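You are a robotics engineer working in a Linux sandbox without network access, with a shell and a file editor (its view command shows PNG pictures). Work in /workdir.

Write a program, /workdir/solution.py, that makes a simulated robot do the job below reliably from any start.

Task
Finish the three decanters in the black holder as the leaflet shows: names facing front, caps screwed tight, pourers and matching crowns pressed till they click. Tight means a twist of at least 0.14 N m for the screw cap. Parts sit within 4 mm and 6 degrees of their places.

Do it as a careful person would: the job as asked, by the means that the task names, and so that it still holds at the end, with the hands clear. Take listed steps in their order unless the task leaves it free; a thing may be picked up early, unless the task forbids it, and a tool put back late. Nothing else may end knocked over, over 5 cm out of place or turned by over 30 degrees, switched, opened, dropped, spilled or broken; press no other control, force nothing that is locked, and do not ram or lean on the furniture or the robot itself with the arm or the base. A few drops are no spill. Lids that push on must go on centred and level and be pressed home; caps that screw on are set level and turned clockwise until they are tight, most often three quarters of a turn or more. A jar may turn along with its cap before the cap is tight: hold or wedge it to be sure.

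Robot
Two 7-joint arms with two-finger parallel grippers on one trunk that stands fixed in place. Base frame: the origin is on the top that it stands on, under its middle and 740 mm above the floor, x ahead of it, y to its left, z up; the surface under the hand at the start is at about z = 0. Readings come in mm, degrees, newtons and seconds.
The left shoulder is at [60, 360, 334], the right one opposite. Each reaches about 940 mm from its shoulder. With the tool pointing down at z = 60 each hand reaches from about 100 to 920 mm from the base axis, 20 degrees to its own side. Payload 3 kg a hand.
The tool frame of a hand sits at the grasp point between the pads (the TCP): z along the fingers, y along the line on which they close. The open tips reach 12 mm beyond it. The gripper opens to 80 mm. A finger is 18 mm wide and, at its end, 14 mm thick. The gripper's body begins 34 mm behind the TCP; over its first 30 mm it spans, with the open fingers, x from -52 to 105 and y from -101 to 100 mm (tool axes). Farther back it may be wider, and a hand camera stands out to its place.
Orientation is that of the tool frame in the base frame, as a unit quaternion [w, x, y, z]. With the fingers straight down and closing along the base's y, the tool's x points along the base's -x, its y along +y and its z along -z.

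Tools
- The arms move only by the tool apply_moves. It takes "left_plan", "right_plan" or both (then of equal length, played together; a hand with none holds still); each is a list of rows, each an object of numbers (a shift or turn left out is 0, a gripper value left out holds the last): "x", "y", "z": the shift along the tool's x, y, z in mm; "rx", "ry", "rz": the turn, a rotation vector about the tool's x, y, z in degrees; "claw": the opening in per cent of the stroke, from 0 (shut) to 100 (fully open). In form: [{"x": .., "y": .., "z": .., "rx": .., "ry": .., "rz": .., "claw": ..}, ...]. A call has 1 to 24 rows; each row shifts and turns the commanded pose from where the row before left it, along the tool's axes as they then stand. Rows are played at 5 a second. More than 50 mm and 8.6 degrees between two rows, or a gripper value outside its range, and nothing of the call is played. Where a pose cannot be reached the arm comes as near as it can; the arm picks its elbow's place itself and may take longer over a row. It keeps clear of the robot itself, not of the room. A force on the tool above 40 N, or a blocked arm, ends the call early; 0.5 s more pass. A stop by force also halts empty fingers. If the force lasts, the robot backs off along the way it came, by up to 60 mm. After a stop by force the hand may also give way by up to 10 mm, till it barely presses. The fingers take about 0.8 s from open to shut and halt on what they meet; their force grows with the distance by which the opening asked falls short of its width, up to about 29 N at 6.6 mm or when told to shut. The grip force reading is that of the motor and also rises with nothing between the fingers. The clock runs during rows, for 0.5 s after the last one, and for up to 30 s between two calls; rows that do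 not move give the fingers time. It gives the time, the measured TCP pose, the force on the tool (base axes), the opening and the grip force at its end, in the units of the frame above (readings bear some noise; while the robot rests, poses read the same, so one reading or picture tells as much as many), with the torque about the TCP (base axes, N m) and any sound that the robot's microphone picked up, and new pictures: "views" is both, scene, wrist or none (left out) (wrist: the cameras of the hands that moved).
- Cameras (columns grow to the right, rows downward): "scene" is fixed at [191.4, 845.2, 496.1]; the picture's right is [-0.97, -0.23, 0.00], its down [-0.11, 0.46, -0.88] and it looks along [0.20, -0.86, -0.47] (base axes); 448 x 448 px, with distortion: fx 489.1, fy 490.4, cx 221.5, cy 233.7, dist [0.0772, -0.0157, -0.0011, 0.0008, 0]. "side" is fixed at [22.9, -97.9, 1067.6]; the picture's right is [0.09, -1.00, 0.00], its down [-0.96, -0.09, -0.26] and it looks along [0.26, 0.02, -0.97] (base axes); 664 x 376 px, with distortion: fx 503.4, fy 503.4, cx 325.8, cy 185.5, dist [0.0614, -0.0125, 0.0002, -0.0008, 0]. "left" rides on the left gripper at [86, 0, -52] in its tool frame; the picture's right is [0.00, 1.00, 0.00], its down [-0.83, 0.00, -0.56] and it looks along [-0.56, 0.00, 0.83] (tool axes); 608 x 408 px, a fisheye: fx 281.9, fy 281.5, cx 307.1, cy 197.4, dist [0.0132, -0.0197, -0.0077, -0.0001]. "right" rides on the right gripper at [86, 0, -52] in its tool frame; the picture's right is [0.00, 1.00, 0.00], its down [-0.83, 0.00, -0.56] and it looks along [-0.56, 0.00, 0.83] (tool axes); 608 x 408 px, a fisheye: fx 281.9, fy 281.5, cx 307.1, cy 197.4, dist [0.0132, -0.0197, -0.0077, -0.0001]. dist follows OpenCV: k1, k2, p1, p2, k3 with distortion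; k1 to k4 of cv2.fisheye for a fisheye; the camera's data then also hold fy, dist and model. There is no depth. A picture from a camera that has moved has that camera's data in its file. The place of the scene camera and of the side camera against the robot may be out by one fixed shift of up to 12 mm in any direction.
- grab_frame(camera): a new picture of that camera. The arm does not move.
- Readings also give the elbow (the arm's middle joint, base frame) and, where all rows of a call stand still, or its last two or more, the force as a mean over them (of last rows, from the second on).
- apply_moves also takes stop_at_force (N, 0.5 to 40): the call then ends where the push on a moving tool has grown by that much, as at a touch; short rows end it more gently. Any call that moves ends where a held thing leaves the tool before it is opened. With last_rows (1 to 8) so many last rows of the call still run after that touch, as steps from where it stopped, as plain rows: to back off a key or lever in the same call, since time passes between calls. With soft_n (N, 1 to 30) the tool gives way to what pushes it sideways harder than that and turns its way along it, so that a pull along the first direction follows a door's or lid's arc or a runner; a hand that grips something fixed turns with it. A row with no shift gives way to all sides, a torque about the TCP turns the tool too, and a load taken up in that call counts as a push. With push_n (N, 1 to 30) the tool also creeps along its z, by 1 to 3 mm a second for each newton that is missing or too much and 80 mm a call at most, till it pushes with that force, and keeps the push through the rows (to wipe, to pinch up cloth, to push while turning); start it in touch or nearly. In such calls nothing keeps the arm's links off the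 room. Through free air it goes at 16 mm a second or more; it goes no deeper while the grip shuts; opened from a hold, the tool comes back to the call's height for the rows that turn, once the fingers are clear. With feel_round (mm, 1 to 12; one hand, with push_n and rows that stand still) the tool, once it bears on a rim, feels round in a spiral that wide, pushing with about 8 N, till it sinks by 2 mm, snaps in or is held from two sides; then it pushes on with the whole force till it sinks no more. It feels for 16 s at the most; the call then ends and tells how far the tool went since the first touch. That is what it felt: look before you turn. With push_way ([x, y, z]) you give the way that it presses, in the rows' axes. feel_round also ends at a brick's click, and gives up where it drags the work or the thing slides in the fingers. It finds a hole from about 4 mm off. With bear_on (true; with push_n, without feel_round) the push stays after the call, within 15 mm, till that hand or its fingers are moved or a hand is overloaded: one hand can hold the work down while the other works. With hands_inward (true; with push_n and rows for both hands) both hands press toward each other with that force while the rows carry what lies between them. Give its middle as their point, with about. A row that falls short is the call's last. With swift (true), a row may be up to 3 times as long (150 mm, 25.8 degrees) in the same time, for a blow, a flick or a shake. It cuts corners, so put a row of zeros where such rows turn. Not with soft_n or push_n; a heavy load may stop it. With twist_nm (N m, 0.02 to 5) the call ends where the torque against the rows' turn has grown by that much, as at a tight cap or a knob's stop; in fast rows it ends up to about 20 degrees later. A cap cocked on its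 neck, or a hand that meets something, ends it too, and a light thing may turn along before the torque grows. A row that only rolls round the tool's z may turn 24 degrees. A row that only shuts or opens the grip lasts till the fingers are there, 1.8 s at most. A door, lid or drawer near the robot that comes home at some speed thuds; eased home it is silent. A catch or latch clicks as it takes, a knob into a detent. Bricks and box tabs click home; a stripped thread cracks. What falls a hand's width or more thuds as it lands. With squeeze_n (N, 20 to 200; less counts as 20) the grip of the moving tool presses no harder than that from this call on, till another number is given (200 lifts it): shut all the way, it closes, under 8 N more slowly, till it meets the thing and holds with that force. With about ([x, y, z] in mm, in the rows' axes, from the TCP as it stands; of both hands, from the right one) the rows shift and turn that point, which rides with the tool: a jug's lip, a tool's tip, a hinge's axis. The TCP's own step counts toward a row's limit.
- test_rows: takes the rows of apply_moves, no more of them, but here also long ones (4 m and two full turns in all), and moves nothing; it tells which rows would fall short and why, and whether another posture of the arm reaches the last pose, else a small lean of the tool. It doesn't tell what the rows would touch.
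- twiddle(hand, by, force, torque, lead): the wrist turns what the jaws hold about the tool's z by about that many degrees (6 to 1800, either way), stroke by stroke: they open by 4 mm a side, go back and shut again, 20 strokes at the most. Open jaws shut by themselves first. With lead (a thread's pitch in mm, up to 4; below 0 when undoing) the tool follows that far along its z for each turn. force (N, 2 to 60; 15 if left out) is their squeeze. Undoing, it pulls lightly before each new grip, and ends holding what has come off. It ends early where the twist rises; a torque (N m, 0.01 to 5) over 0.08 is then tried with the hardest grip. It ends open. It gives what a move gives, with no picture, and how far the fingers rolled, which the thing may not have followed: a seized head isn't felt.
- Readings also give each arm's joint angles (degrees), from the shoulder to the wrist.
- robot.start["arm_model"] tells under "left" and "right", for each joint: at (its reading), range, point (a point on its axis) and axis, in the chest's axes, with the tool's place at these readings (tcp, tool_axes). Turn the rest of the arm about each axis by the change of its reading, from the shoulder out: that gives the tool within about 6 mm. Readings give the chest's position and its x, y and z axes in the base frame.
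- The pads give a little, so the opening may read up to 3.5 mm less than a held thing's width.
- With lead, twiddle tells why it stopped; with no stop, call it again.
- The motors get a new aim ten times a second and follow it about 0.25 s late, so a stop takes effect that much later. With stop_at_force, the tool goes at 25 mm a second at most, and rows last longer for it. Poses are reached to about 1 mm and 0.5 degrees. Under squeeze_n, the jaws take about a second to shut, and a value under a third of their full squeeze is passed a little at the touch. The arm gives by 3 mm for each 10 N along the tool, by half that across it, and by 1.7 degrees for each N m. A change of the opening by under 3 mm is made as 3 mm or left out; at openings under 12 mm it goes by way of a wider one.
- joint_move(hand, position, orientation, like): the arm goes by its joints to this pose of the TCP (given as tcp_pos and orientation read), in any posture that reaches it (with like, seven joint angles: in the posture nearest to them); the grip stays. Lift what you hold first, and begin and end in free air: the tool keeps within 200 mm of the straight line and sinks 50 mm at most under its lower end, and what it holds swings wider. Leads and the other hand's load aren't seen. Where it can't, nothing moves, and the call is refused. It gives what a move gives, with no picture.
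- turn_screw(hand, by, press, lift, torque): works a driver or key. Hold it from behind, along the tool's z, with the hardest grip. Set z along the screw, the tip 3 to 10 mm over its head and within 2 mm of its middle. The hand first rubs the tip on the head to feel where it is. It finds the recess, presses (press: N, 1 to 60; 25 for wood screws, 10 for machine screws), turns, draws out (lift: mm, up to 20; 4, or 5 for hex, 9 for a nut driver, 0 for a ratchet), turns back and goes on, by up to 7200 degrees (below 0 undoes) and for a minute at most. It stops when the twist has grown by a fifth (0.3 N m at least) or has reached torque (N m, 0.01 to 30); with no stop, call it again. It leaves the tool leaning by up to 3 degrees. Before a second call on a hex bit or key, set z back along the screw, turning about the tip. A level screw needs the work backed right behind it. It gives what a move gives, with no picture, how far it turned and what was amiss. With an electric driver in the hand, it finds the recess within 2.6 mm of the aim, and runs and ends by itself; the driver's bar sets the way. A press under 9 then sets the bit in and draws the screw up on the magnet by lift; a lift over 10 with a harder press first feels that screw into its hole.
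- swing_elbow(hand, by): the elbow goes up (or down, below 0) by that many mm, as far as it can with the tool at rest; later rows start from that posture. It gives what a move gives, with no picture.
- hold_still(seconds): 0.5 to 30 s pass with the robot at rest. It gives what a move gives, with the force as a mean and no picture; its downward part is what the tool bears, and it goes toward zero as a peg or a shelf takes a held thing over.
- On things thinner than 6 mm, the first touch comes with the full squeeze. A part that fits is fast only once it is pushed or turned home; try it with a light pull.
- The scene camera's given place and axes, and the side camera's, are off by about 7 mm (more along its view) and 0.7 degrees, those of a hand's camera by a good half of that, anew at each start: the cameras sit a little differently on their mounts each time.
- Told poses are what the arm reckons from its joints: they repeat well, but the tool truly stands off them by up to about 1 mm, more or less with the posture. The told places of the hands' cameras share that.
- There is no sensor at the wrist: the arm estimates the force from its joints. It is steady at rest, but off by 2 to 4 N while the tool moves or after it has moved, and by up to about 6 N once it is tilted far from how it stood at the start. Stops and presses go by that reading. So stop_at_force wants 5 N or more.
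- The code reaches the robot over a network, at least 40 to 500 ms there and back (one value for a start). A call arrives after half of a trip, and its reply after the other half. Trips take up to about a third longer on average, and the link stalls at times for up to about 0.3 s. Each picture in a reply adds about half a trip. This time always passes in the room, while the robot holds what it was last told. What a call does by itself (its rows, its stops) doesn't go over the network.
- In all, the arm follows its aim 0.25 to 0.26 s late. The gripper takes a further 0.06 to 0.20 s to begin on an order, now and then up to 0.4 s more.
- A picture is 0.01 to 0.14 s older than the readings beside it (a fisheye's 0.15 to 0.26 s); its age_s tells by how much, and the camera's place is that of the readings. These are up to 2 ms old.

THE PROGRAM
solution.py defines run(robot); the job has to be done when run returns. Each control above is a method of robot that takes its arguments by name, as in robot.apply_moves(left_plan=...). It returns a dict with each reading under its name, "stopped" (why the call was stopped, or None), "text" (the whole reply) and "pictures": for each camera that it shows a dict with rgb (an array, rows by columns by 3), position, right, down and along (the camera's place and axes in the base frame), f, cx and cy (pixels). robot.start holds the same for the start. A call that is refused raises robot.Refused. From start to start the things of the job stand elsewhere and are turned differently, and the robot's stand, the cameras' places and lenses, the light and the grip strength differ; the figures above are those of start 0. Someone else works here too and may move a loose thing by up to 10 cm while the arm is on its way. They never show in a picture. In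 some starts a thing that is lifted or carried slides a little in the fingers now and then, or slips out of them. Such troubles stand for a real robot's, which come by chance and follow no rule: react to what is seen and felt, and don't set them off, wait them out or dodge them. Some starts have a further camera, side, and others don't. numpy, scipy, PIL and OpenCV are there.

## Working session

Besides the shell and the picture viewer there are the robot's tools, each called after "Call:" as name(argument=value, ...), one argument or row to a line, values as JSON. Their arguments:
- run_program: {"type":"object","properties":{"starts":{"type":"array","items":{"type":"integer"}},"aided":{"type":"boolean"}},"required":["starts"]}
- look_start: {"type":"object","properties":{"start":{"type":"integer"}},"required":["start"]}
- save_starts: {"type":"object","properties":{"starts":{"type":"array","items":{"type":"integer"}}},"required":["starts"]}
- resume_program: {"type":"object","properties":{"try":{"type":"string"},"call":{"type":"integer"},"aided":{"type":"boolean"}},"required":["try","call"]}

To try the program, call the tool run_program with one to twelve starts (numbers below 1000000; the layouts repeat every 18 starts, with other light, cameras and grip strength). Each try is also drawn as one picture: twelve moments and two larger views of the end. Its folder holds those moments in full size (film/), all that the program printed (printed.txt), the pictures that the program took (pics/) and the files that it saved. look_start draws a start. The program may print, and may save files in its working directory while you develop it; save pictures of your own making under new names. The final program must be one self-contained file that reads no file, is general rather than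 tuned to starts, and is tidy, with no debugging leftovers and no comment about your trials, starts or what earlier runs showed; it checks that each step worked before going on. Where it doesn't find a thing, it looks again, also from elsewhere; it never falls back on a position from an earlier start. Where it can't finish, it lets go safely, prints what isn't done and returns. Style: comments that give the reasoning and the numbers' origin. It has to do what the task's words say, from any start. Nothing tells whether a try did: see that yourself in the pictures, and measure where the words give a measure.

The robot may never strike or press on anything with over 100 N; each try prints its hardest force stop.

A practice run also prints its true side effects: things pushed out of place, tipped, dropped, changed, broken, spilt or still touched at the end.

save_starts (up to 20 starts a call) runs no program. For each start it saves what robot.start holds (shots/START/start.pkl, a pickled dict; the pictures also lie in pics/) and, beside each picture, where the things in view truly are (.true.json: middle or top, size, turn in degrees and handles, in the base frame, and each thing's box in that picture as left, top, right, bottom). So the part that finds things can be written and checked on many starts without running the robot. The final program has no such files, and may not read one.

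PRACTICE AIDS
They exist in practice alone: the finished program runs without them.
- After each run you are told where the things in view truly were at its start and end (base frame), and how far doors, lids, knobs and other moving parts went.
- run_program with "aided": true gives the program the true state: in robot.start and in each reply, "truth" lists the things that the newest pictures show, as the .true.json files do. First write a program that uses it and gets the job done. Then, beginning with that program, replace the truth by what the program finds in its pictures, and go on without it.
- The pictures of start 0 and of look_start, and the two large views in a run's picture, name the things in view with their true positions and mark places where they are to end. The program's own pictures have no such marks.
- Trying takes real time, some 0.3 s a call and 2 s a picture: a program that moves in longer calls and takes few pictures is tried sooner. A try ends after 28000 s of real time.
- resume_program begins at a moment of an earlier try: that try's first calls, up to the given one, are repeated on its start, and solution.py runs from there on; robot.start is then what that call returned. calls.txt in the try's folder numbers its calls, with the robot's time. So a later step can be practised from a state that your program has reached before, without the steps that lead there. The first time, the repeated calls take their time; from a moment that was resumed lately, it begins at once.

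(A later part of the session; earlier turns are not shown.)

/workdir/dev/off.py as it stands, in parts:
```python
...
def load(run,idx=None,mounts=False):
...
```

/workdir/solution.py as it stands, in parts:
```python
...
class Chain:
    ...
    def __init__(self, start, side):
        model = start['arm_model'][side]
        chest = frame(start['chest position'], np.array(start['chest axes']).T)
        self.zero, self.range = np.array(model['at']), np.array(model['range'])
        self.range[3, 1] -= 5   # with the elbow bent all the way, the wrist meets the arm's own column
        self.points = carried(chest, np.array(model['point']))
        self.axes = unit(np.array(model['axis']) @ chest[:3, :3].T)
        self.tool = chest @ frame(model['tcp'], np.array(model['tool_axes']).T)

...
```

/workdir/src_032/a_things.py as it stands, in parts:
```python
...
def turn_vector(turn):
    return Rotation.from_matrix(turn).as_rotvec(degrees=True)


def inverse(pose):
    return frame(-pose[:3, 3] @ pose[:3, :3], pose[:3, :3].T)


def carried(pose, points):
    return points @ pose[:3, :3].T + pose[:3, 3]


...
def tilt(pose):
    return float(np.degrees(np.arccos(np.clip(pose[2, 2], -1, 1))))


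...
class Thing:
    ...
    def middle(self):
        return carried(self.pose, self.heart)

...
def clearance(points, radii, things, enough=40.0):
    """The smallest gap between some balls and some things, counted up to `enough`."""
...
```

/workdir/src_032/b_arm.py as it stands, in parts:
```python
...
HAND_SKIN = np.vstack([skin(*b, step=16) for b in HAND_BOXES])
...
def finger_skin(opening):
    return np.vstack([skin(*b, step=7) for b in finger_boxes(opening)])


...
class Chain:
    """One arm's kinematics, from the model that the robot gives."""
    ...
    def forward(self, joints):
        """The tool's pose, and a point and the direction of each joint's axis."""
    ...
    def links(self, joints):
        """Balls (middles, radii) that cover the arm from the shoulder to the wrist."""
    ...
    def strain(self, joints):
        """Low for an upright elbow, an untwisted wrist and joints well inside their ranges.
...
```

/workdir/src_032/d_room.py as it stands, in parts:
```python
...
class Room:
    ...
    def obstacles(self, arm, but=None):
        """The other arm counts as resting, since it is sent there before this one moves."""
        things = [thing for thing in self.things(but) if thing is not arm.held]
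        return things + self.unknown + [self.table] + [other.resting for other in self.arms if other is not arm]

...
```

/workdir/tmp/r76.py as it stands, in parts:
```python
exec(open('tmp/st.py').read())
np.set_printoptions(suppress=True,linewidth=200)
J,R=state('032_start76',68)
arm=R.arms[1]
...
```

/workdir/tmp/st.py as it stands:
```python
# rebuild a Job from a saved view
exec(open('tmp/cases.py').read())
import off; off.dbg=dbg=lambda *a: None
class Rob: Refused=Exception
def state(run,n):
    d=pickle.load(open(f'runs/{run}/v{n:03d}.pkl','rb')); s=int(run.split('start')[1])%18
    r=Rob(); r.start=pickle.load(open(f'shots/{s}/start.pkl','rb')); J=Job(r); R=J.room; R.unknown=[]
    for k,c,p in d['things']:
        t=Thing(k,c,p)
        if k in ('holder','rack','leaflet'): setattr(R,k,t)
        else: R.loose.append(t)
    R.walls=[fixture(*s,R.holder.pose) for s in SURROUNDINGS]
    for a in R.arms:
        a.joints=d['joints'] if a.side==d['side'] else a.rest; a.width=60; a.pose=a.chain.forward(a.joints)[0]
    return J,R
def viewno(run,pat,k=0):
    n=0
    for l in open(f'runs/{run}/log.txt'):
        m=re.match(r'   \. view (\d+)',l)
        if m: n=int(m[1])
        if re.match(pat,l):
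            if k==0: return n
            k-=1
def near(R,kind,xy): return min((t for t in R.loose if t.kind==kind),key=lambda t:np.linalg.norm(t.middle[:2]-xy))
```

```bash
cd /workdir && cat > tmp/r76b.py <<'E'
exec(open('tmp/st.py').read())
np.set_printoptions(suppress=True,linewidth=200)
def report(R,arm,j,but=None,op=32):
    tool=arm.chain.forward(j)[0]; out=[]
    for t in R.obstacles(arm,but):
        h=clearance(carried(tool,np.vstack([HAND_SKIN,finger_skin(op)])),0,[t],90); l=10+clearance(*arm.chain.links(j),[t],80) if t is not arm.base else 90
        if min(h,l)<70: out.append(f'{t}@{t.middle[:2].round()} h{h:.0f} l{l:.0f}')
    return f'{np.round(j)} {tool[:3,3].round()} '+'; '.join(out)
J,R=state('032_start76',68)
arm=R.arms[1]
cap=near(R,'cap',(329,-276)); R.loose.remove(cap)
def leg(a,b):
    print('leg')
    for j in np.linspace(a,b,5): print('  ',report(R,arm,j))
leg([113, 17, -74, 168, 109, 16, -103],[ 111,  -14,  -79,  165,  114,  -14, -122])
leg([64, -10, -24, 148, 107, -14, -86],[ 49,  17,   1, 126,  76,   0, -29])
leg([70, 15, -4, 119, 125, -29, -81],[ 53,  33,  14, 105,  90, -10, -29])
leg([82, 22, -15, 107, 139, -31, -92],[ 61,  37,   7, 100,  97, -11, -32])
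print(report(R,arm,np.array([98, -24, -67, 162, 124, -26, -136.])))
print(report(R,arm,np.array([19, 70, 51, 83, 15, 28, 85.])))
E
python3 tmp/r76b.py
```

```text
leg
   [ 113.   17.  -74.  168.  109.   16. -103.] [ 325. -276.   68.] rack@[ 245. -270.] h53 l90; blue crown@[ 444. -354.] h61 l90; fixture@[350.   0.] h54 l90
   [ 112.    9.  -75.  167.  110.    8. -108.] [ 328. -273.   77.] rack@[ 245. -270.] h62 l90; red crown@[ 442. -261.] h69 l90; fixture@[350.   0.] h63 l90
   [ 112.    2.  -76.  166.  112.    1. -112.] [ 329. -272.   87.] rack@[ 245. -270.] h68 l90; red crown@[ 442. -261.] h70 l90
   [ 112.   -6.  -78.  166.  113.   -6. -117.] [ 327. -274.   95.] 
   [ 111.  -14.  -79.  165.  114.  -14. -122.] [ 322. -278.  102.] fixture@[ 245. -565.] h90 l54
leg
   [ 64. -10. -24. 148. 107. -14. -86.] [ 472. -173.  254.] 
   [ 60.  -3. -18. 142.  99. -10. -72.] [ 499. -122.  259.] 
   [ 56.   4. -12. 137.  92.  -7. -58.] [516. -64. 251.] 
   [ 53.  10.  -5. 132.  84.  -4. -43.] [522.  -5. 231.] 
   [ 49.  17.   1. 126.  76.   0. -29.] [517.  53. 202.] 
leg
   [ 70.  15.  -4. 119. 125. -29. -81.] [406.  60. 244.] blue decanter@[295.  60.] h70 l90; pourer@[295.  60.] h57 l90
   [ 66.  20.   0. 116. 116. -24. -68.] [425. 102. 231.] blue decanter@[295.  60.] h52 l90; pourer@[295.  60.] h39 l90
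   [ 62.  24.   5. 112. 108. -20. -55.] [437. 143. 215.] red decanter@[295. 170.] h53 l90; collar@[296. 169.] h65 l90; pourer@[295. 170.] h47 l90; blue decanter@[295.  60.] h61 l90; collar@[295.  60.] h68 l90; pourer@[295.  60.] h55 l90
   [ 57.  28.  10. 108.  99. -15. -42.] [444. 182. 197.] red decanter@[295. 170.] h36 l90; collar@[296. 169.] h45 l90; pourer@[295. 170.] h30 l90
   [ 53.  33.  14. 105.  90. -10. -29.] [446. 219. 179.] red decanter@[295. 170.] h37 l90; collar@[296. 169.] h44 l90; pourer@[295. 170.] h32 l83; pourer@[295.  60.] h66 l82
leg
   [ 82.  22. -15. 107. 139. -31. -92.] [389. 114. 248.] pourer@[295.  60.] h57 l90
   [ 77.  26. -10. 105. 128. -26. -77.] [413. 143. 230.] red decanter@[295. 170.] h57 l90; pourer@[295. 170.] h47 l90; blue decanter@[295.  60.] h60 l90; collar@[295.  60.] h67 l90; pourer@[295.  60.] h53 l90
   [ 72.  30.  -4. 104. 118. -21. -62.] [429. 174. 209.] mast@[14.  0.] h90 l68; red decanter@[295. 170.] h33 l90; collar@[296. 169.] h47 l90; pourer@[295. 170.] h27 l90; pourer@[295.  60.] h69 l90
   [ 66.  33.   2. 102. 108. -16. -47.] [437. 204. 185.] red decanter@[295. 170.] h21 l90; collar@[296. 169.] h30 l90; pourer@[295. 170.] h18 l90; blue decanter@[295.  60.] h67 l90; pourer@[295.  60.] h61 l90
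   [ 61.  37.   7. 100.  97. -11. -32.] [439. 233. 159.] red decanter@[295. 170.] h29 l79; collar@[296. 169.] h35 l90; pourer@[295. 170.] h23 l65; blue decanter@[295.  60.] h63 l87; collar@[295.  60.] h70 l90; pourer@[295.  60.] h57 l81
[  98.  -24.  -67.  162.  124.  -26. -136.] [ 323. -278.  142.] fixture@[ 245. -565.] h90 l-1
[19. 70. 51. 83. 15. 28. 85.] [427. 327.  92.] leaflet@[685.   4.] h43 l90; fixture@[ 245. -565.] h90 l66; red decanter@[295. 170.] h56 l81; collar@[296. 169.] h67 l90
```

```bash
cd /workdir && cat build.py; mv src/zz_test.py dev/zz_test_drop5.py; cat > src/zz_test.py <<'E'
def run(robot):
    st = pickle.load(open('/workdir/shots/4/start.pkl', 'rb')) if 'arm_model' not in robot.start else robot.start
    chain = Chain(st, 'right')
    out = open('log.txt', 'w')
    def go(j, like=True, tag=''):
        j = np.array(j, float); goal = chain.forward(j)[0]
        x, y, z, w = Rotation.from_matrix(goal[:3, :3]).as_quat().tolist()
        try:
            r = robot.joint_move(hand='right', position=goal[:3, 3].tolist(), orientation=[w, x, y, z], **(dict(like=j.tolist()) if like else {}))
            s = f'ok {r["right_joint angles"]} {r.get("stopped")}'; ok = True
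        except robot.Refused as e:
            s = f'REFUSED {e}'; ok = False
        print(tag, j.round().tolist(), goal[:3, 3].round().tolist(), s); out.flush()
        return ok
    P0 = np.array([82, 22, -15, 107, 139, -31, -92.])
    def series():
        for T in ([61, 37, 7, 100, 97, -11, -32], [53, 10, -5, 120, 90, -10, -29], [82, 10, -15, 107, 97, -11, -32], [70, 0, -10, 110, 97, 20, -50], [82, 10, -15, 107, 139, -31, -32], [82, 10, -15, 107, 97, -31, -92]):
            T = np.array(T, float)
            for f in (1, .75, .5, .25):
                if go(P0 + f * (T - P0), tag=f'f{f}'):
                    go(P0, tag='back'); break
    series()
    print('open')
    go([72, 3, -11, 137, 113, -23, -72])
    robot.apply_moves(right_plan=[{'claw': 70}])
    go(P0)
    series()
E
python3 build.py; ls shots | head -30
```

```text
import glob,sys
final='final' in sys.argv
out=''
for f in sorted(glob.glob('/workdir/src/*.py')):
    if final and '/z' in f: continue
    out+=''.join(l for l in open(f) if not (final and l.rstrip().endswith('#DBG')))
compile(out,'solution.py','exec')
open('/workdir/solution.py','w').write(out.rstrip('\n')+'\n'); print(len(out.splitlines()),'lines')
1798 lines
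0
1
10
11
12
13
14
15
16
17
2
3
4
5
6
7
8
9
```

```bash
cd /workdir && python3 - <<'E'
import pickle,re
st=pickle.load(open('shots/4/start.pkl','rb'))
lit={k:st[k] for k in ('arm_model','chest position','chest axes')}
s=open('src/zz_test.py').read()
s=s.replace("pickle.load(open('/workdir/shots/4/start.pkl', 'rb'))",repr(lit))
open('src/zz_test.py','w').write(s)
E
python3 build.py; grep -c array solution.py
```

```text
1798 lines
25
```

Call:
resume_program(
  try="032_start76",
  call=487,
  aided=true,
)

```text
start 76: the program ran to its end; ended at 923 s after 32 calls; force stops 0; side effects: none; picture: runs/033_start76/film.png
truly, at the start (base frame, mm): red decanter middle [476.0, 349.0, 68.0], turned -70.0 degrees; neck collar middle [496.0, 271.0, 6.0], turned -127.0 degrees; blue decanter middle [385.0, 235.0, 68.0], turned 3.0 degrees; neck collar middle [452.0, 179.0, 6.0], turned -171.0 degrees; green decanter middle [312.0, 347.0, 68.0], turned -39.0 degrees; neck collar middle [379.0, 69.0, 6.0], turned -177.0 degrees; pourer middle [245.0, -215.0, 15.0], turned -90.0 degrees; screw cap middle [337.0, -167.0, 18.0], turned -97.0 degrees; red crown middle [442.0, -261.0, 24.0], turned -85.0 degrees; pourer middle [245.0, -270.0, 15.0], turned -90.0 degrees; screw cap middle [376.0, -292.0, 18.0], turned -95.0 degrees; blue crown middle [444.0, -354.0, 24.0], turned -79.0 degrees; pourer middle [245.0, -325.0, 15.0], turned -90.0 degrees; screw cap middle [367.0, -373.0, 18.0], turned -96.0 degrees; green crown middle [475.0, -149.0, 24.0], turned 168.0 degrees; decanter leaflet middle [620.0, 8.0, 133.0], turned -89.0 degrees
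truly, at the end (base frame, mm): red decanter middle [296.0, 171.0, 76.0], turned 90.0 degrees; neck collar middle [295.0, -49.0, 120.0], turned 163.0 degrees; blue decanter middle [295.0, 60.0, 76.0], turned 89.0 degrees; neck collar middle [295.0, 61.0, 120.0], turned -14.0 degrees; green decanter middle [295.0, -50.0, 76.0], turned 91.0 degrees; neck collar middle [296.0, 171.0, 120.0], turned 127.0 degrees; pourer middle [295.0, -50.0, 145.0], turned -149.0 degrees; screw cap middle [295.0, -50.0, 145.0], turned 25.0 degrees; red crown middle [442.0, -261.0, 24.0], turned -85.0 degrees; pourer middle [295.0, 60.0, 145.0], turned -149.0 degrees; screw cap middle [162.0, -398.0, 17.0], turned -8.0 degrees; blue crown middle [444.0, -354.0, 24.0], turned -79.0 degrees; pourer middle [296.0, 171.0, 145.0], turned -150.0 degrees; screw cap middle [414.0, -27.0, 17.0], turned -171.0 degrees; green crown middle [475.0, -149.0, 24.0], turned 168.0 degrees; decanter leaflet middle [620.0, 8.0, 133.0], turned -89.0 degrees
0, 377.0] ok [76.5, 11.0, -13.1, 108.3, 119.2, -5.5, -72.3] None
back [82.0, 22.0, -15.0, 107.0, 139.0, -31.0, -92.0] [390.0, 114.0, 248.0] ok [78.4, 21.4, -10.3, 108.1, 134.8, -31.5, -88.2] None
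f1 [82.0, 10.0, -15.0, 107.0, 139.0, -31.0, -32.0] [391.0, 121.0, 357.0] ok [78.5, 9.8, -11.2, 107.0, 138.1, -31.3, -31.4] None
back [82.0, 22.0, -15.0, 107.0, 139.0, -31.0, -92.0] [390.0, 114.0, 248.0] ok [78.1, 21.7, -10.2, 107.4, 135.7, -31.9, -89.4] None
f1 [82.0, 10.0, -15.0, 107.0, 97.0, -31.0, -92.0] [463.0, 146.0, 462.0] ok [82.0, 10.1, -14.9, 106.7, 97.4, -31.3, -92.5] None
back [82.0, 22.0, -15.0, 107.0, 139.0, -31.0, -92.0] [390.0, 114.0, 248.0] ok [81.4, 21.9, -14.2, 107.1, 138.4, -31.1, -91.5] None
open
 [72.0, 3.0, -11.0, 137.0, 113.0, -23.0, -72.0] [415.0, -29.0, 246.0] ok [70.7, 3.0, -9.8, 136.6, 114.3, -23.1, -73.1] None
 [82.0, 22.0, -15.0, 107.0, 139.0, -31.0, -92.0] [390.0, 114.0, 248.0] ok [77.7, 21.6, -9.4, 107.6, 134.5, -32.1, -88.0] None
f1 [61.0, 37.0, 7.0, 100.0, 97.0, -11.0, -32.0] [439.0, 233.0, 159.0] ok [61.7, 36.9, 6.1, 99.8, 98.4, -10.6, -32.9] None
back [82.0, 22.0, -15.0, 107.0, 139.0, -31.0, -92.0] [390.0, 114.0, 248.0] ok [78.4, 21.5, -10.4, 107.6, 135.5, -31.8, -89.0] None
f1 [53.0, 10.0, -5.0, 120.0, 90.0, -10.0, -29.0] [571.0, 25.0, 329.0] ok [54.3, 10.0, -6.4, 120.0, 89.9, -9.8, -28.7] None
back [82.0, 22.0, -15.0, 107.0, 139.0, -31.0, -92.0] [390.0, 114.0, 248.0] ok [77.3, 21.4, -9.2, 107.6, 135.2, -31.9, -89.2] None
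f1 [82.0, 10.0, -15.0, 107.0, 97.0, -11.0, -32.0] [432.0, 215.0, 441.0] ok [79.9, 9.9, -12.8, 106.7, 98.3, -11.1, -33.6] None
back [82.0, 22.0, -15.0, 107.0, 139.0, -31.0, -92.0] [390.0, 114.0, 248.0] ok [84.6, 22.2, -18.4, 106.7, 141.6, -30.4, -94.4] None
f1 [70.0, 0.0, -10.0, 110.0, 97.0, 20.0, -50.0] [411.0, 225.0, 518.0] ok [70.2, 0.1, -10.2, 109.9, 97.1, 20.1, -50.1] None
back [82.0, 22.0, -15.0, 107.0, 139.0, -31.0, -92.0] [390.0, 114.0, 248.0] ok [77.7, 21.4, -9.6, 107.8, 134.9, -31.7, -88.6] None
f1 [82.0, 10.0, -15.0, 107.0, 139.0, -31.0, -32.0] [391.0, 121.0, 357.0] ok [81.2, 9.9, -14.2, 106.9, 139.1, -31.1, -32.0] None
back [82.0, 22.0, -15.0, 107.0, 139.0, -31.0, -92.0] [390.0, 114.0, 248.0] ok [76.3, 21.3, -8.1, 107.8, 134.6, -32.1, -88.6] None
f1 [82.0, 10.0, -15.0, 107.0, 97.0, -31.0, -92.0] [463.0, 146.0, 462.0] ok [83.9, 10.1, -17.2, 106.7, 98.1, -30.6, -93.1] None
back [82.0, 22.0, -15.0, 107.0, 139.0, -31.0, -92.0] [390.0, 114.0, 248.0] ok [81.9, 22.0, -14.6, 107.0, 138.4, -31.2, -91.4] None
```

```bash
cd /workdir && head -24 runs/033_start76/printed.txt
```

```text
f1 [61.0, 37.0, 7.0, 100.0, 97.0, -11.0, -32.0] [439.0, 233.0, 159.0] REFUSED it found no way there; nothing moved
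f0.75 [66.0, 33.0, 2.0, 102.0, 108.0, -16.0, -47.0] [438.0, 204.0, 185.0] ok [65.9, 33.6, 1.7, 100.4, 111.2, -16.4, -51.3] None
back [82.0, 22.0, -15.0, 107.0, 139.0, -31.0, -92.0] [390.0, 114.0, 248.0] ok [76.8, 21.4, -8.7, 107.7, 135.0, -31.9, -89.1] None
f1 [53.0, 10.0, -5.0, 120.0, 90.0, -10.0, -29.0] [571.0, 25.0, 329.0] REFUSED it found no way there; nothing moved
f0.75 [60.0, 13.0, -8.0, 117.0, 102.0, -15.0, -45.0] [541.0, 49.0, 311.0] ok [60.0, 13.4, -7.6, 115.0, 107.6, -15.5, -50.8] None
back [82.0, 22.0, -15.0, 107.0, 139.0, -31.0, -92.0] [390.0, 114.0, 248.0] ok [77.7, 21.6, -9.4, 107.7, 134.5, -32.0, -88.2] None
f1 [82.0, 10.0, -15.0, 107.0, 97.0, -11.0, -32.0] [432.0, 215.0, 441.0] REFUSED it found no way there; nothing moved
f0.75 [82.0, 13.0, -15.0, 107.0, 108.0, -16.0, -47.0] [434.0, 194.0, 391.0] ok [78.9, 12.8, -11.7, 106.9, 106.9, -16.6, -47.3] None
back [82.0, 22.0, -15.0, 107.0, 139.0, -31.0, -92.0] [390.0, 114.0, 248.0] ok [77.6, 21.5, -9.4, 107.5, 135.2, -32.0, -89.1] None
f1 [70.0, 0.0, -10.0, 110.0, 97.0, 20.0, -50.0] [411.0, 225.0, 518.0] REFUSED it found no way there; nothing moved
f0.75 [73.0, 6.0, -11.0, 109.0, 108.0, 7.0, -60.0] [433.0, 217.0, 450.0] REFUSED it found no way there; nothing moved
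f0.5 [76.0, 11.0, -12.0, 108.0, 118.0, -6.0, -71.0] [437.0, 193.0, 377.0] ok [76.5, 11.0, -13.1, 108.3, 119.2, -5.5, -72.3] None
back [82.0, 22.0, -15.0, 107.0, 139.0, -31.0, -92.0] [390.0, 114.0, 248.0] ok [78.4, 21.4, -10.3, 108.1, 134.8, -31.5, -88.2] None
f1 [82.0, 10.0, -15.0, 107.0, 139.0, -31.0, -32.0] [391.0, 121.0, 357.0] ok [78.5, 9.8, -11.2, 107.0, 138.1, -31.3, -31.4] None
back [82.0, 22.0, -15.0, 107.0, 139.0, -31.0, -92.0] [390.0, 114.0, 248.0] ok [78.1, 21.7, -10.2, 107.4, 135.7, -31.9, -89.4] None
f1 [82.0, 10.0, -15.0, 107.0, 97.0, -31.0, -92.0] [463.0, 146.0, 462.0] ok [82.0, 10.1, -14.9, 106.7, 97.4, -31.3, -92.5] None
back [82.0, 22.0, -15.0, 107.0, 139.0, -31.0, -92.0] [390.0, 114.0, 248.0] ok [81.4, 21.9, -14.2, 107.1, 138.4, -31.1, -91.5] None
open
 [72.0, 3.0, -11.0, 137.0, 113.0, -23.0, -72.0] [415.0, -29.0, 246.0] ok [70.7, 3.0, -9.8, 136.6, 114.3, -23.1, -73.1] None
 [82.0, 22.0, -15.0, 107.0, 139.0, -31.0, -92.0] [390.0, 114.0, 248.0] ok [77.7, 21.6, -9.4, 107.6, 134.5, -32.1, -88.0] None
f1 [61.0, 37.0, 7.0, 100.0, 97.0, -11.0, -32.0] [439.0, 233.0, 159.0] ok [61.7, 36.9, 6.1, 99.8, 98.4, -10.6, -32.9] None
back [82.0, 22.0, -15.0, 107.0, 139.0, -31.0, -92.0] [390.0, 114.0, 248.0] ok [78.4, 21.5, -10.4, 107.6, 135.5, -31.8, -89.0] None
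f1 [53.0, 10.0, -5.0, 120.0, 90.0, -10.0, -29.0] [571.0, 25.0, 329.0] ok [54.3, 10.0, -6.4, 120.0, 89.9, -9.8, -28.7] None
back [82.0, 22.0, -15.0, 107.0, 139.0, -31.0, -92.0] [390.0, 114.0, 248.0] ok [77.3, 21.4, -9.2, 107.6, 135.2, -31.9, -89.2] None
```

```bash
cd /workdir && cat > tmp/r76c.py <<'E'
exec(open('tmp/st.py').read())
J,R=state('032_start76',68); ch=R.arms[1].chain
P0=np.array([82, 22, -15, 107, 139, -31, -92.])
def up(ch,j): return ch.forward(np.array(j,float))[0][2,:3]
for l in open('runs/033_start76/printed.txt'):
    if l.startswith('open'): break
    if l[0]=='f':
        j=eval(l[l.index('['):l.index(']')+1]); print(l[:5],'REF' in l, round(np.degrees(np.arccos(up(ch,P0)@up(ch,j))),1))
# all accepted joint moves with a load
import glob
res=[]
for f in sorted(glob.glob('runs/0[23]*/log.txt')):
    last={}; held=False
    for l in open(f):
        m=re.match(r'   \. #\d+ \d+ ([lr]) (\w+).* j (\[.*?\]).* w ([\d.]+)',l)
        if not m: continue
        s,j=m[1],eval(m[3])
        if 'claw' in l: held=(s if ('claw:0.0' in l and float(m[4])>6) else False)
        if m[2]=='joint' and held==s and s in last:
            c=R.arms[s=='r'].chain
            res.append((round(float(np.degrees(np.arccos(np.clip(up(c,last[s])@up(c,j),-1,1)))),1),f[5:17]))
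        last[s]=j
res.sort(reverse=True); print(len(res),res[:40])
E
python3 tmp/r76c.py
```

```text
f1 [6 True 30.6
f0.75 False 22.5
f1 [5 True 31.1
f0.75 False 24.3
f1 [8 True 42.7
f0.75 False 33.7
f1 [7 True 49.6
f0.75 True 42.3
f0.5  False 31.1
f1 [8 False 46.9
f1 [8 False 33.7
2622 [(69.4, '032_start78/'), (69.0, '020_start11/'), (67.6, '030_start49/'), (67.6, '030_start11/'), (66.9, '020_start31/'), (64.7, '030_start3/l'), (63.8, '025_start27/'), (63.2, '020_start27/'), (62.1, '020_start11/'), (61.9, '030_start44/'), (61.3, '020_start28/'), (61.3, '020_start11/'), (61.0, '030_start3/l'), (59.9, '032_start78/'), (59.8, '032_start77/'), (59.7, '030_start52/'), (59.4, '020_start31/'), (59.3, '032_start78/'), (59.1, '029_start44/'), (58.9, '032_start78/'), (58.3, '029_start44/'), (57.8, '020_start12/'), (54.9, '030_start49/'), (54.5, '020_start27/'), (54.4, '027_start36/'), (52.5, '032_start78/'), (52.0, '020_start12/'), (51.4, '030_start11/'), (51.1, '030_start49/'), (50.8, '020_start31/'), (50.8, '020_start27/'), (50.6, '032_start78/'), (50.2, '020_start12/'), (50.1, '030_start11/'), (50.1, '027_start36/'), (49.7, '027_start36/'), (49.6, '020_start11/'), (48.1, '032_start79/'), (48.1, '030_start3/l'), (48.1, '027_start36/')]
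```

```bash
cd /workdir && cat > tmp/r76d.py <<'E'
exec(open('tmp/st.py').read())
np.set_printoptions(suppress=True,linewidth=200)
J,R=state('032_start76',68); arm=R.arms[1]; ch=arm.chain
cap=near(R,'cap',(329,-276)); hold=inverse(ch.forward(np.array([101, 34, -58, 164, 122, 30, -108.]))[0])@cap.pose
P0=np.array([82, 22, -15, 107, 139, -31, -92.])
def show(tag,a,b):
    Ts=[ch.forward(j)[0] for j in np.linspace(a,b,7)]
    up0=ch.forward(np.array([101, 34, -58, 164, 122, 30, -108.]))[0][2,:3]
    print(tag,'tooltilt',np.round([180-tilt(T) for T in Ts]),'load',np.round([tilt(T@hold) for T in Ts]),'from pick',np.round([np.degrees(np.arccos(T[2,:3]@up0)) for T in Ts]), 'from start',np.round([np.degrees(np.arccos(min(1,T[2,:3]@Ts[0][2,:3]))) for T in Ts]))
for l in open('runs/033_start76/printed.txt'):
    if l.startswith('open'): break
    if l[0]=='f':
        j=eval(l[l.index('['):l.index(']')+1]); show('REF' if 'REF' in l else 'ok ',P0,np.array(j))
show('REF?',np.array([113, 17, -74, 168, 109, 16, -103.]),np.array([ 111,  -14,  -79,  165,  114,  -14, -122.]))
show('REF?',np.array([111,  -14,  -79,  165,  114,  -14, -122.]),np.array([79.,   8, -35, 138,  82,   4, -49.]))
show('REF?',np.array([64, -10, -24, 148, 107, -14, -86.]),np.array([ 49,  17,   1, 126,  76,   0, -29]))
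E
python3 tmp/r76d.py
```

```text
REF tooltilt [37. 39. 41. 42. 42. 42. 42.] load [115. 116. 115. 113. 110. 106. 101.] from pick [25. 28. 30. 32. 33. 35. 37.] from start [ 0.  5.  9. 14. 19. 25. 31.]
ok  tooltilt [37. 39. 40. 41. 41. 42. 42.] load [115. 115. 115. 115. 113. 111. 108.] from pick [25. 27. 29. 30. 32. 33. 34.] from start [ 0.  3.  7. 11. 14. 18. 23.]
REF tooltilt [37. 41. 44. 46. 49. 50. 51.] load [115. 117. 118. 117. 116. 113. 110.] from pick [25. 29. 33. 37. 40. 42. 44.] from start [ 0.  6. 12. 17. 22. 27. 31.]
ok  tooltilt [37. 40. 42. 44. 46. 48. 49.] load [115. 116. 117. 118. 117. 116. 115.] from pick [25. 28. 31. 34. 36. 39. 41.] from start [ 0.  4.  9. 13. 17. 21. 24.]
REF tooltilt [37. 42. 47. 52. 56. 60. 63.] load [115. 118. 119. 119. 118. 116. 113.] from pick [25. 31. 37. 42. 48. 53. 57.] from start [ 0.  8. 16. 23. 30. 37. 43.]
ok  tooltilt [37. 41. 45. 48. 52. 55. 58.] load [115. 117. 119. 119. 119. 118. 117.] from pick [25. 29. 34. 38. 42. 46. 50.] from start [ 0.  6. 12. 18. 23. 29. 34.]
REF tooltilt [37. 44. 51. 59. 65. 70. 74.] load [115. 118. 120. 121. 121. 121. 120.] from pick [25. 33. 42. 50. 57. 63. 67.] from start [ 0. 11. 22. 31. 39. 45. 50.]
REF tooltilt [37. 42. 48. 53. 58. 63. 67.] load [115. 117. 119. 120. 121. 121. 120.] from pick [25. 31. 37. 44. 50. 55. 60.] from start [ 0.  9. 17. 24. 31. 37. 42.]
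ok  tooltilt [37. 40. 44. 48. 52. 55. 59.] load [115. 117. 118. 120. 121. 121. 122.] from pick [25. 29. 33. 38. 42. 46. 50.] from start [ 0.  6. 11. 17. 22. 27. 31.]
ok  tooltilt [37. 38. 39. 40. 42. 43. 44.] load [115. 113. 110. 105.  99.  92.  85.] from pick [25. 27. 30. 33. 37. 41. 45.] from start [ 0.  8. 16. 24. 31. 39. 47.]
ok  tooltilt [37. 42. 46. 51. 56. 61. 65.] load [115. 119. 124. 129. 134. 138. 141.] from pick [25. 29. 34. 39. 43. 48. 53.] from start [ 0.  5. 11. 16. 22. 28. 34.]
REF? tooltilt [12. 13. 13. 14. 13. 13. 12.] load [90. 91. 92. 92. 92. 91. 90.] from pick [0. 1. 1. 1. 1. 1. 1.] from start [0. 1. 1. 2. 1. 1. 0.]
REF? tooltilt [12. 19. 25. 29. 33. 34. 35.] load [ 90.  97. 103. 107. 110. 110. 108.] from pick [ 1.  7. 13. 17. 21. 23. 25.] from start [ 0.  7. 13. 18. 22. 24. 26.]
REF? tooltilt [38. 39. 40. 40. 39. 38. 37.] load [115. 116. 116. 115. 112. 108. 104.] from pick [26. 27. 29. 29. 29. 30. 30.] from start [ 0.  3.  6.  9. 13. 17. 22.]
```

```bash
cd /workdir && cat > tmp/r76e.py <<'E'
exec(open('tmp/st.py').read())
np.set_printoptions(suppress=True,linewidth=200)
J,R=state('032_start76',68); arm=R.arms[1]; ch=arm.chain
P0=np.array([82, 22, -15, 107, 139, -31, -92.])
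def stats(ch,a,b):
    s=np.linspace(0,1,9); Ts=[ch.forward(a+k*(b-a))[0] for k in s]
    rv=turn_vector(Ts[0][:3,:3].T@Ts[-1][:3,:3])
    dev=[np.linalg.norm(turn_vector((Ts[0][:3,:3]@Rotation.from_rotvec(rv*k,degrees=True).as_matrix()).T@T[:3,:3])) for k,T in zip(s,Ts)]
    line=[np.linalg.norm(T[:3,3]-(Ts[0][:3,3]*(1-k)+Ts[-1][:3,3]*k)) for k,T in zip(s,Ts)]
    return np.round([np.linalg.norm(rv),max(dev),max(line),np.abs(b-a).max(),np.abs(b-a).sum()],1),np.round(b-a)
for l in open('runs/033_start76/printed.txt'):
    if l.startswith('open'): break
    if l[0]=='f':
        j=eval(l[l.index('['):l.index(']')+1]); print('REF' if 'REF' in l else 'ok ',*stats(ch,P0,np.array(j)))
print('REF?',*stats(ch,np.array([113, 17, -74, 168, 109, 16, -103.]),np.array([ 111,  -14,  -79,  165,  114,  -14, -122.])))
print('REF?',*stats(ch,np.array([111,  -14,  -79,  165,  114,  -14, -122.]),np.array([79.,   8, -35, 138,  82,   4, -49.])))
print('REF?',*stats(ch,np.array([64, -10, -24, 148, 107, -14, -86.]),np.array([ 49,  17,   1, 126,  76,   0, -29])))
res=[]
for f in sorted(glob.glob('runs/0[23]*/log.txt')):
    last={}; held=False
    for l in open(f):
        m=re.match(r'   \. #\d+ \d+ ([lr]) (\w+).* j (\[.*?\]).* w ([\d.]+)',l)
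        if not m: continue
        s,j=m[1],np.array(eval(m[3]),float)
        if 'claw' in l: held=(s if ('claw:0.0' in l and float(m[4])>6) else False)
        if m[2]=='joint' and held==s and s in last:
            res.append((stats(R.arms[s=='r'].chain,last[s],j)[0],last[s],j))
        last[s]=j
A=np.array([r[0] for r in res]); print(np.percentile(A,[50,90,99,100],axis=0))
print('crossing / negative j6:')
for st,a,b in res:
    if min(a[5],b[5])<0 and np.abs(b-a)[[4,6]].min()>15: print(a,b,st)
E
python3 tmp/r76e.py
```

```text
REF [ 31.5   5.   15.6  60.  187. ] [-21.  15.  22.  -7. -42.  20.  60.]
ok  [ 23.2   2.9   9.   45.  140. ] [-16.  11.  17.  -5. -31.  15.  45.]
REF [ 36.7   3.9  20.8  63.  197. ] [-29. -12.  10.  13. -49.  21.  63.]
ok  [ 29.1   2.3  12.1  47.  148. ] [-22.  -9.   7.  10. -37.  16.  47.]
REF [ 42.7   4.8  17.8  60.  134. ] [  0. -12.   0.   0. -42.  20.  60.]
ok  [ 33.8   2.8  10.   45.  100. ] [  0.  -9.   0.   0. -31.  15.  45.]
REF [ 57.6   8.3  44.3  51.  177. ] [-12. -22.   5.   3. -42.  51.  42.]
REF [ 46.4   4.5  24.6  38.  132. ] [ -9. -16.   4.   2. -31.  38.  32.]
ok  [33.1  1.9 11.3 25.  88. ] [ -6. -11.   3.   1. -21.  25.  21.]
ok  [66.8  1.4  2.9 60.  72. ] [  0. -12.   0.   0.   0.   0.  60.]
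ok  [40.7  1.1 12.  42.  54. ] [  0. -12.   0.   0. -42.   0.   0.]
REF? [ 0.7  1.7  7.  31.  95. ] [ -2. -31.  -5.  -3.   5. -30. -19.]
REF? [ 33.    8.6  49.2  73.  248. ] [-32.  22.  44. -27. -32.  18.  73.]
REF? [ 22.3   4.8  31.2  57.  191. ] [-15.  27.  25. -22. -31.  14.  57.]
[[ 44.15    0.5     4.     43.     97.   ]
 [ 90.1     3.     18.99   88.    141.   ]
 [104.5     5.8    36.816  94.    193.   ]
 [131.2    10.8    75.7   111.    279.   ]]
crossing / negative j6:
[ -92.   17.  108.  148.  161.  -33. -209.] [ -75.   19.   83.  138.  117.    0. -146.] [ 46.4   6.8  17.9  63.  194. ]
[-53.  12.  21. 155.   0.  -6. -14.] [ -41.   -2.   13.  156.   48.   25. -108.] [ 55.5   8.4  25.   94.  208. ]
[ -43.   13.   65.  161.  109.   -2. -147.] [-22. -15.  61. 154.  81.  24. -92.] [ 13.9   4.2  32.4  55.  169. ]
[-57.  21.  48. 161. 141. -26.  37.] [-65.  13.  52. 160. 157. -30.  18.] [ 1.1  0.3  1.8 19.  60. ]
[-65.  13.  52. 160. 157. -30.  18.] [-34.  16.  39. 154. 116. -27. -30.] [103.6   2.6  21.2  48.  145. ]
[-34.  16.  39. 154. 116. -27. -30.] [ -3.  20.  26. 148.  76. -24. -79.] [104.3   2.6  22.5  49.  146. ]
[  -3.   14.   27.  142.  104.  -22. -106.] [  14.   17.   21.  137.   70.  -17. -133.] [70.4  1.1 13.7 34.  97. ]
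[  73.   12.  -41.  141.   58.   -4. -116.] [  74.   36.  -25.  109.   30.    2. -143.] [ 76.4   0.8  35.4  32.  134. ]
[  91.  -24.  -59.  159.  132.  -31. -145.] [ 64. -10. -24. 148. 107. -14. -86.] [ 36.6   5.8  22.4  59.  188. ]
[ 69.  -2. -12. 144. 106. -21. -69.] [ 71.  -5. -15. 136. 126. -25. -92.] [ 1.2  0.5  2.7 23.  63. ]
```

```bash
cd /workdir && cat > tmp/strain.py <<'E'
exec(open('tmp/st.py').read())
np.set_printoptions(suppress=True,linewidth=200)
J,R=state('032_start76',68)
rows=[]
for f in sorted(glob.glob('runs/02[5-9]*/log.txt')+glob.glob('runs/03[0-2]*/log.txt')):
    cur=None; last=None
    for l in open(f):
        if l.startswith(('pick','put down')):
            cur=dict(run=f[5:17],what=l.split('|')[0].strip(),s=0,jump=0,j=None,bad=''); rows.append(cur)
        m=re.match(r'   \. #\d+ \d+ ([lr]) (\w+).* j (\[.*?\]).* w ([\d.]+)',l)
        if l.startswith('SETBACK') and cur: cur['bad']+=l[8:40].strip()+';'
        if m and cur:
            j=np.array(eval(m[3]),float)
            if m[2]=='apply':
                s=R.arms[m[1]=='r'].chain.strain(j)[0]
                if s>cur['s']: cur['s'],cur['j']=s,j
                if last is not None and last[0]==m[1]: cur['jump']=max(cur['jump'],np.abs(j-last[1])[[0,2,4]].max())
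            last=(m[1],j)
S=np.array([r['s'] for r in rows]); print(len(S),np.percentile(S,[50,75,90,95,99]))
for r in sorted(rows,key=lambda r:-r['s'])[:45]: print(r['run'],r['what'][:60],round(r['s'],1),r['j'],r['jump'],r['bad'][:70])
print()
for r in sorted(rows,key=lambda r:-r['jump'])[:30]: print(r['run'],r['what'][:60],round(r['s'],1),r['j'],r['jump'],r['bad'][:70])
E
python3 tmp/strain.py
```

```text
897 [ 0.16317551  0.68583802  1.75078527  2.9545215  13.00786537]
030_start52/ pick pourer right yaw 171 lean 16 tilt 44 opening 44 15.8 [-64.  18.  54. 161. 148. -28.  30.] 12.0 
032_start76/ put down cap at [426. 373.  27.] yaw -60 lean -57 tilt 22 14.4 [  91.  -24.  -59.  159.  132.  -31. -145.] 0 joint_move was refused: it found;
032_start76/ put down cap at [381. 418.  27.] yaw -60 lean -57 tilt 22 14.0 [  91.  -24.  -60.  159.  132.  -30. -145.] 1.0 the right arm met something on i;
032_start76/ put down cap at [426. 328.  27.] yaw -60 lean -57 tilt 22 13.9 [  91.  -24.  -59.  159.  132.  -30. -145.] 1.0 joint_move was refused: it found;
032_start76/ put down cap at [292. 374.  27.] yaw -30 lean -57 tilt 22 13.9 [  91.  -24.  -59.  159.  132.  -30. -145.] 0 joint_move was refused: it found;
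032_start76/ put down cap at [470. 373.  27.] yaw -90 lean -54 tilt 25 13.6 [  94.  -24.  -62.  160.  129.  -29. -141.] 1.0 joint_move was refused: it found;
032_start76/ put down cap at [ 517. -301.   27.] yaw -30 lean -57 tilt 22 13.4 [  97.  -24.  -66.  162.  124.  -28. -136.] 1.0 joint_move was refused: it found;
032_start76/ put down cap at [382. 329.  27.] yaw -30 lean -57 tilt 22 13.4 [  97.  -25.  -65.  162.  124.  -28. -136.] 1.0 joint_move was refused: it found;
032_start76/ put down cap at [382. 284.  27.] yaw -30 lean -57 tilt 22 13.1 [  94.  -24.  -63.  160.  129.  -28. -141.] 1.0 the right arm met something on i;
032_start76/ put down cap at [426. 373.  27.] yaw -60 lean -57 tilt 22 13.0 [  98.  -24.  -66.  162.  124.  -27. -136.] 1.0 joint_move was refused: it found;
032_start76/ put down cap at [381. 373.  27.] yaw -60 lean -57 tilt 22 13.0 [  98.  -24.  -66.  162.  124.  -27. -136.] 0 joint_move was refused: it found;
032_start76/ put down cap at [ 517. -389.   27.] yaw 30 lean -57 tilt 22 13.0 [  98.  -24.  -66.  162.  124.  -27. -136.] 0 joint_move was refused: it found;
032_start76/ put down cap at [292. 374.  27.] yaw -30 lean -57 tilt 22 12.6 [  98.  -24.  -67.  162.  124.  -26. -136.] 10.0 joint_move was refused: it found;
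032_start76/ pick cap right yaw 36 lean 12 tilt 91 opening 48 11.3 [ 113.   17.  -74.  168.  109.   16. -103.] 22.0 
030_start11/ put down red decanter at [ 421. -490.   40.] yaw 180 lean -4 11.0 [ 13.  18. -32. 156. 150.  40.  18.] 5.0 
032_start76/ put down cap at [426. 328.  27.] yaw -60 lean -57 tilt 22 10.5 [ 108.  -16.  -77.  164.  116.  -16. -124.] 7.0 joint_move was refused: it found;
032_start81/ pick pourer left yaw -29 lean -40 tilt 95 opening 39 8.8 [ 20.  99.  83.  80. -60.  95.  71.] 71.0 the hand does not get down to th;
027_start36/ pick cap right yaw 58 lean 16 tilt 90 opening 48 8.5 [ -60.   21.   79.  157.  122.  -12. -165.] 34.0 
030_start3/l pick cap left yaw -125 lean -15 tilt 0 opening 52 6.5 [ 64. -27. -33. 172. -26.  34. -42.] 9.0 
031_start68/ pick cap left yaw 30 lean -20 tilt 0 opening 52 6.3 [  61.  -42.  -26.  169.  -22.   51. -156.] 10.0 
025_start22/ pick cap left yaw 140 lean -20 tilt 0 opening 52 6.3 [  61.  -41.  -25.  169.  -21.   51. -157.] 6.0 
026_start53/ pick cap left yaw 110 lean -25 tilt 0 opening 52 6.3 [  59.  -40.  -23.  169.  -19.   50. -149.] 7.0 
031_start71/ pick cap left yaw 110 lean -25 tilt 0 opening 52 6.2 [  58.  -40.  -23.  169.  -18.   50. -149.] 7.0 
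026_start51/ pick cap left yaw 115 lean -20 tilt 0 opening 52 6.2 [ 56. -25. -22. 173. -17.  32. -45.] 11.0 
031_start69/ pick cap left yaw 115 lean -20 tilt 0 opening 52 6.2 [ 54. -25. -20. 173. -16.  32. -46.] 10.0 
028_start55/ pick cap left yaw 115 lean -25 tilt 0 opening 52 6.2 [ 53. -25. -18. 173. -15.  32. -46.] 13.0 
026_start50/ pick cap left yaw 30 lean -20 tilt 0 opening 52 6.1 [ 52. -25. -18. 173. -14.  32. -42.] 10.0 
032_start73/ pick cap left yaw 115 lean -25 tilt 0 opening 52 6.1 [ 52. -25. -18. 173. -14.  32. -46.] 13.0 
027_start36/ pick cap right yaw 45 lean -20 tilt 0 opening 52 6.1 [ 50. -22. -11. 171.  -8.  30. -45.] 11.0 
030_start52/ put down pourer at [423. 361.  15.] yaw -120 lean -36 tilt 6 6.0 [  -3.   14.   27.  142.  104.  -22. -106.] 28.0 joint_move was refused: it found;
025_start27/ pick collar right yaw 5 lean -0 tilt 0 opening 62 5.6 [136.   6. -64. 166.  25.  13.  44.] 31.0 
028_start63/ pick collar right yaw 5 lean -0 tilt 0 opening 62 5.5 [134.   5. -62. 166.  23.  12.  44.] 33.0 
032_start81/ pick collar right yaw 5 lean -0 tilt 0 opening 62 5.5 [133.   5. -62. 166.  22.  12.  45.] 33.0 
032_start78/ pick cap left yaw 110 lean -15 tilt 0 opening 52 5.0 [ 54. -18.  -9. 167.  -6.  31. -50.] 12.0 
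028_start60/ pick cap left yaw 110 lean -15 tilt 0 opening 52 5.0 [ 52. -18.  -8. 167.  -4.  30. -52.] 13.0 
030_start11/ pick red decanter right yaw 168 lean -48 tilt 90 opening 80 4.7 [ 74.  84. -31.  40. -21.  54. -84.] 2.0 
027_start36/ pick cap left yaw 75 lean 16 tilt 90 opening 48 4.1 [  38.   70.   49.   62.  -56.   82. -200.] 2.0 
031_start69/ put down collar at [426. 330.  19.] yaw -0 lean -21 tilt 4 4.1 [ 76.  63. -23.  43.  21.  77. 105.] 1.0 
030_start44/ pick collar right yaw -0 lean -15 tilt 0 opening 62 3.8 [ 51. -10.  -7. 164. -20.  38. -29.] 4.0 
028_start62/ pick collar right yaw -0 lean -15 tilt 0 opening 62 3.7 [ 51. -10.  -6. 164. -19.  38. -29.] 4.0 
029_start44/ pick collar right yaw -0 lean -15 tilt 0 opening 62 3.7 [ 50. -10.  -6. 164. -19.  38. -29.] 3.0 
027_start36/ pick cap right yaw -89 lean -44 tilt 90 opening 48 3.6 [-43.  -2.  28. 160.  57.  54.  26.] 1.0 something has been moved near th;
030_start3/l pick pourer left yaw -25 lean -20 tilt 0 opening 42 3.3 [ 50. -16.  -6. 163. -19.  50. -26.] 3.0 
028_start60/ pick collar left yaw 175 lean -10 tilt 0 opening 62 3.3 [ 49.  -8.  -2. 163. -14.  32. -36.] 4.0 
031_start69/ pick collar left yaw -95 lean -25 tilt 0 opening 62 3.1 [ 54.  -9.  -8. 162. -27.  48. -26.] 3.0 the collar does not go on;

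032_start81/ pick pourer left yaw -29 lean -40 tilt 95 opening 39 8.8 [ 20.  99.  83.  80. -60.  95.  71.] 71.0 the hand does not get down to th;
030_start52/ put down pourer at [378. 361.  15.] yaw -120 lean -36 tilt 6 1.7 [  73.   12.  -41.  141.   58.   -4. -116.] 62.0 joint_move was refused: it found;
032_start81/ pick pourer right yaw 151 lean 28 tilt 95 opening 39 2.0 [  6.  -4.   3. 154. -60.  -4. -44.] 52.0 joint_move was refused: it found;
027_start36/ pick cap right yaw 58 lean 16 tilt 90 opening 48 8.5 [ -60.   21.   79.  157.  122.  -12. -165.] 34.0 
028_start63/ pick collar right yaw 5 lean -0 tilt 0 opening 62 5.5 [134.   5. -62. 166.  23.  12.  44.] 33.0 
032_start81/ pick collar right yaw 5 lean -0 tilt 0 opening 62 5.5 [133.   5. -62. 166.  22.  12.  45.] 33.0 
025_start27/ pick collar right yaw 5 lean -0 tilt 0 opening 62 5.6 [136.   6. -64. 166.  25.  13.  44.] 31.0 
026_start52/ pick cap left yaw -100 lean 10 tilt 0 opening 52 0.3 [ 55.   2.   2. 146.  29.  31. -98.] 29.0 
030_start52/ put down pourer at [423. 361.  15.] yaw -120 lean -36 tilt 6 6.0 [  -3.   14.   27.  142.  104.  -22. -106.] 28.0 joint_move was refused: it found;
030_start49/ pick cap right yaw -10 lean -30 tilt 0 opening 52 2.9 [-22.   2.  -6. 162. -12.  46.  -7.] 26.0 
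031_start65/ pick cap right yaw -0 lean -25 tilt 0 opening 52 2.9 [-30.   2.   2. 162. -18.  40. -12.] 23.0 
028_start56/ pick cap right yaw -25 lean -20 tilt 0 opening 52 1.0 [ -9.   3.  -4. 156.   7.  42.   6.] 22.0 
032_start76/ pick cap right yaw 36 lean 12 tilt 91 opening 48 11.3 [ 113.   17.  -74.  168.  109.   16. -103.] 22.0 
026_start49/ pick cap right yaw -10 lean -30 tilt 0 opening 52 2.9 [-26.   6.  -2. 162. -13.  42.  -6.] 21.0 
032_start74/ pick cap right yaw -25 lean -20 tilt 0 opening 52 1.0 [-16.   6.   3. 156.   6.  38.   7.] 21.0 
028_start66/ pick cap left yaw 105 lean -25 tilt 0 opening 52 2.4 [ 53. -11.  -3. 161.  -2.  30. -53.] 20.0 
031_start67/ pick cap left yaw -45 lean 10 tilt 0 opening 52 0.3 [71. 66. -3. 61. -2. 44. 26.] 18.0 
031_start67/ pick cap right yaw -15 lean -30 tilt 0 opening 52 2.8 [-31.   2.   2. 162. -10.  46.  -5.] 18.0 
032_start77/ pick cap right yaw -5 lean -15 tilt 0 opening 52 1.0 [ -3.   3.  -3. 156.   0.  36.  -1.] 18.0 
030_start49/ pick cap left yaw -15 lean -20 tilt 0 opening 52 0.6 [ 10.   4.   5. 154.   0.  42.   0.] 17.0 
031_start70/ pick cap left yaw -100 lean 10 tilt 0 opening 52 0.2 [ 57.   1.   2. 149.  17.  24. -55.] 17.0 
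030_start3/l pick cap left yaw -0 lean -15 tilt 0 opening 52 2.1 [ 56. -10.  -4. 160.  -1.  30. -57.] 16.0 
031_start57/ pick cap right yaw -15 lean -20 tilt 0 opening 52 2.4 [ 35.   4.  -5. 160.  26.  34.  21.] 16.0 
028_start62/ pick cap right yaw 10 lean -25 tilt 0 opening 52 1.6 [-12.   5.   0. 158. -14.  42. -10.] 15.0 
030_start44/ pick cap right yaw 10 lean -25 tilt 0 opening 52 1.3 [ -9.   8.  -4. 157. -14.  39. -10.] 15.0 
030_start52/ pick cap left yaw -100 lean 10 tilt 0 opening 52 0.2 [ 61.   1.  -1. 149.  16.  23. -55.] 15.0 
031_start70/ pick cap right yaw -10 lean -15 tilt 0 opening 52 0.8 [-10.   4.  -5. 155.  -2.  36.  -3.] 15.0 
032_start80/ pick cap right yaw 10 lean -25 tilt 0 opening 52 1.6 [ -6.   1.  -6. 158. -13.  45. -11.] 15.0 
026_start52/ pick cap right yaw -10 lean -15 tilt 0 opening 52 0.8 [-10.   3.  -5. 155.  -1.  36.  -4.] 13.0 
028_start55/ pick cap left yaw 115 lean -25 tilt 0 opening 52 6.2 [ 53. -25. -18. 173. -15.  32. -46.] 13.0 
```

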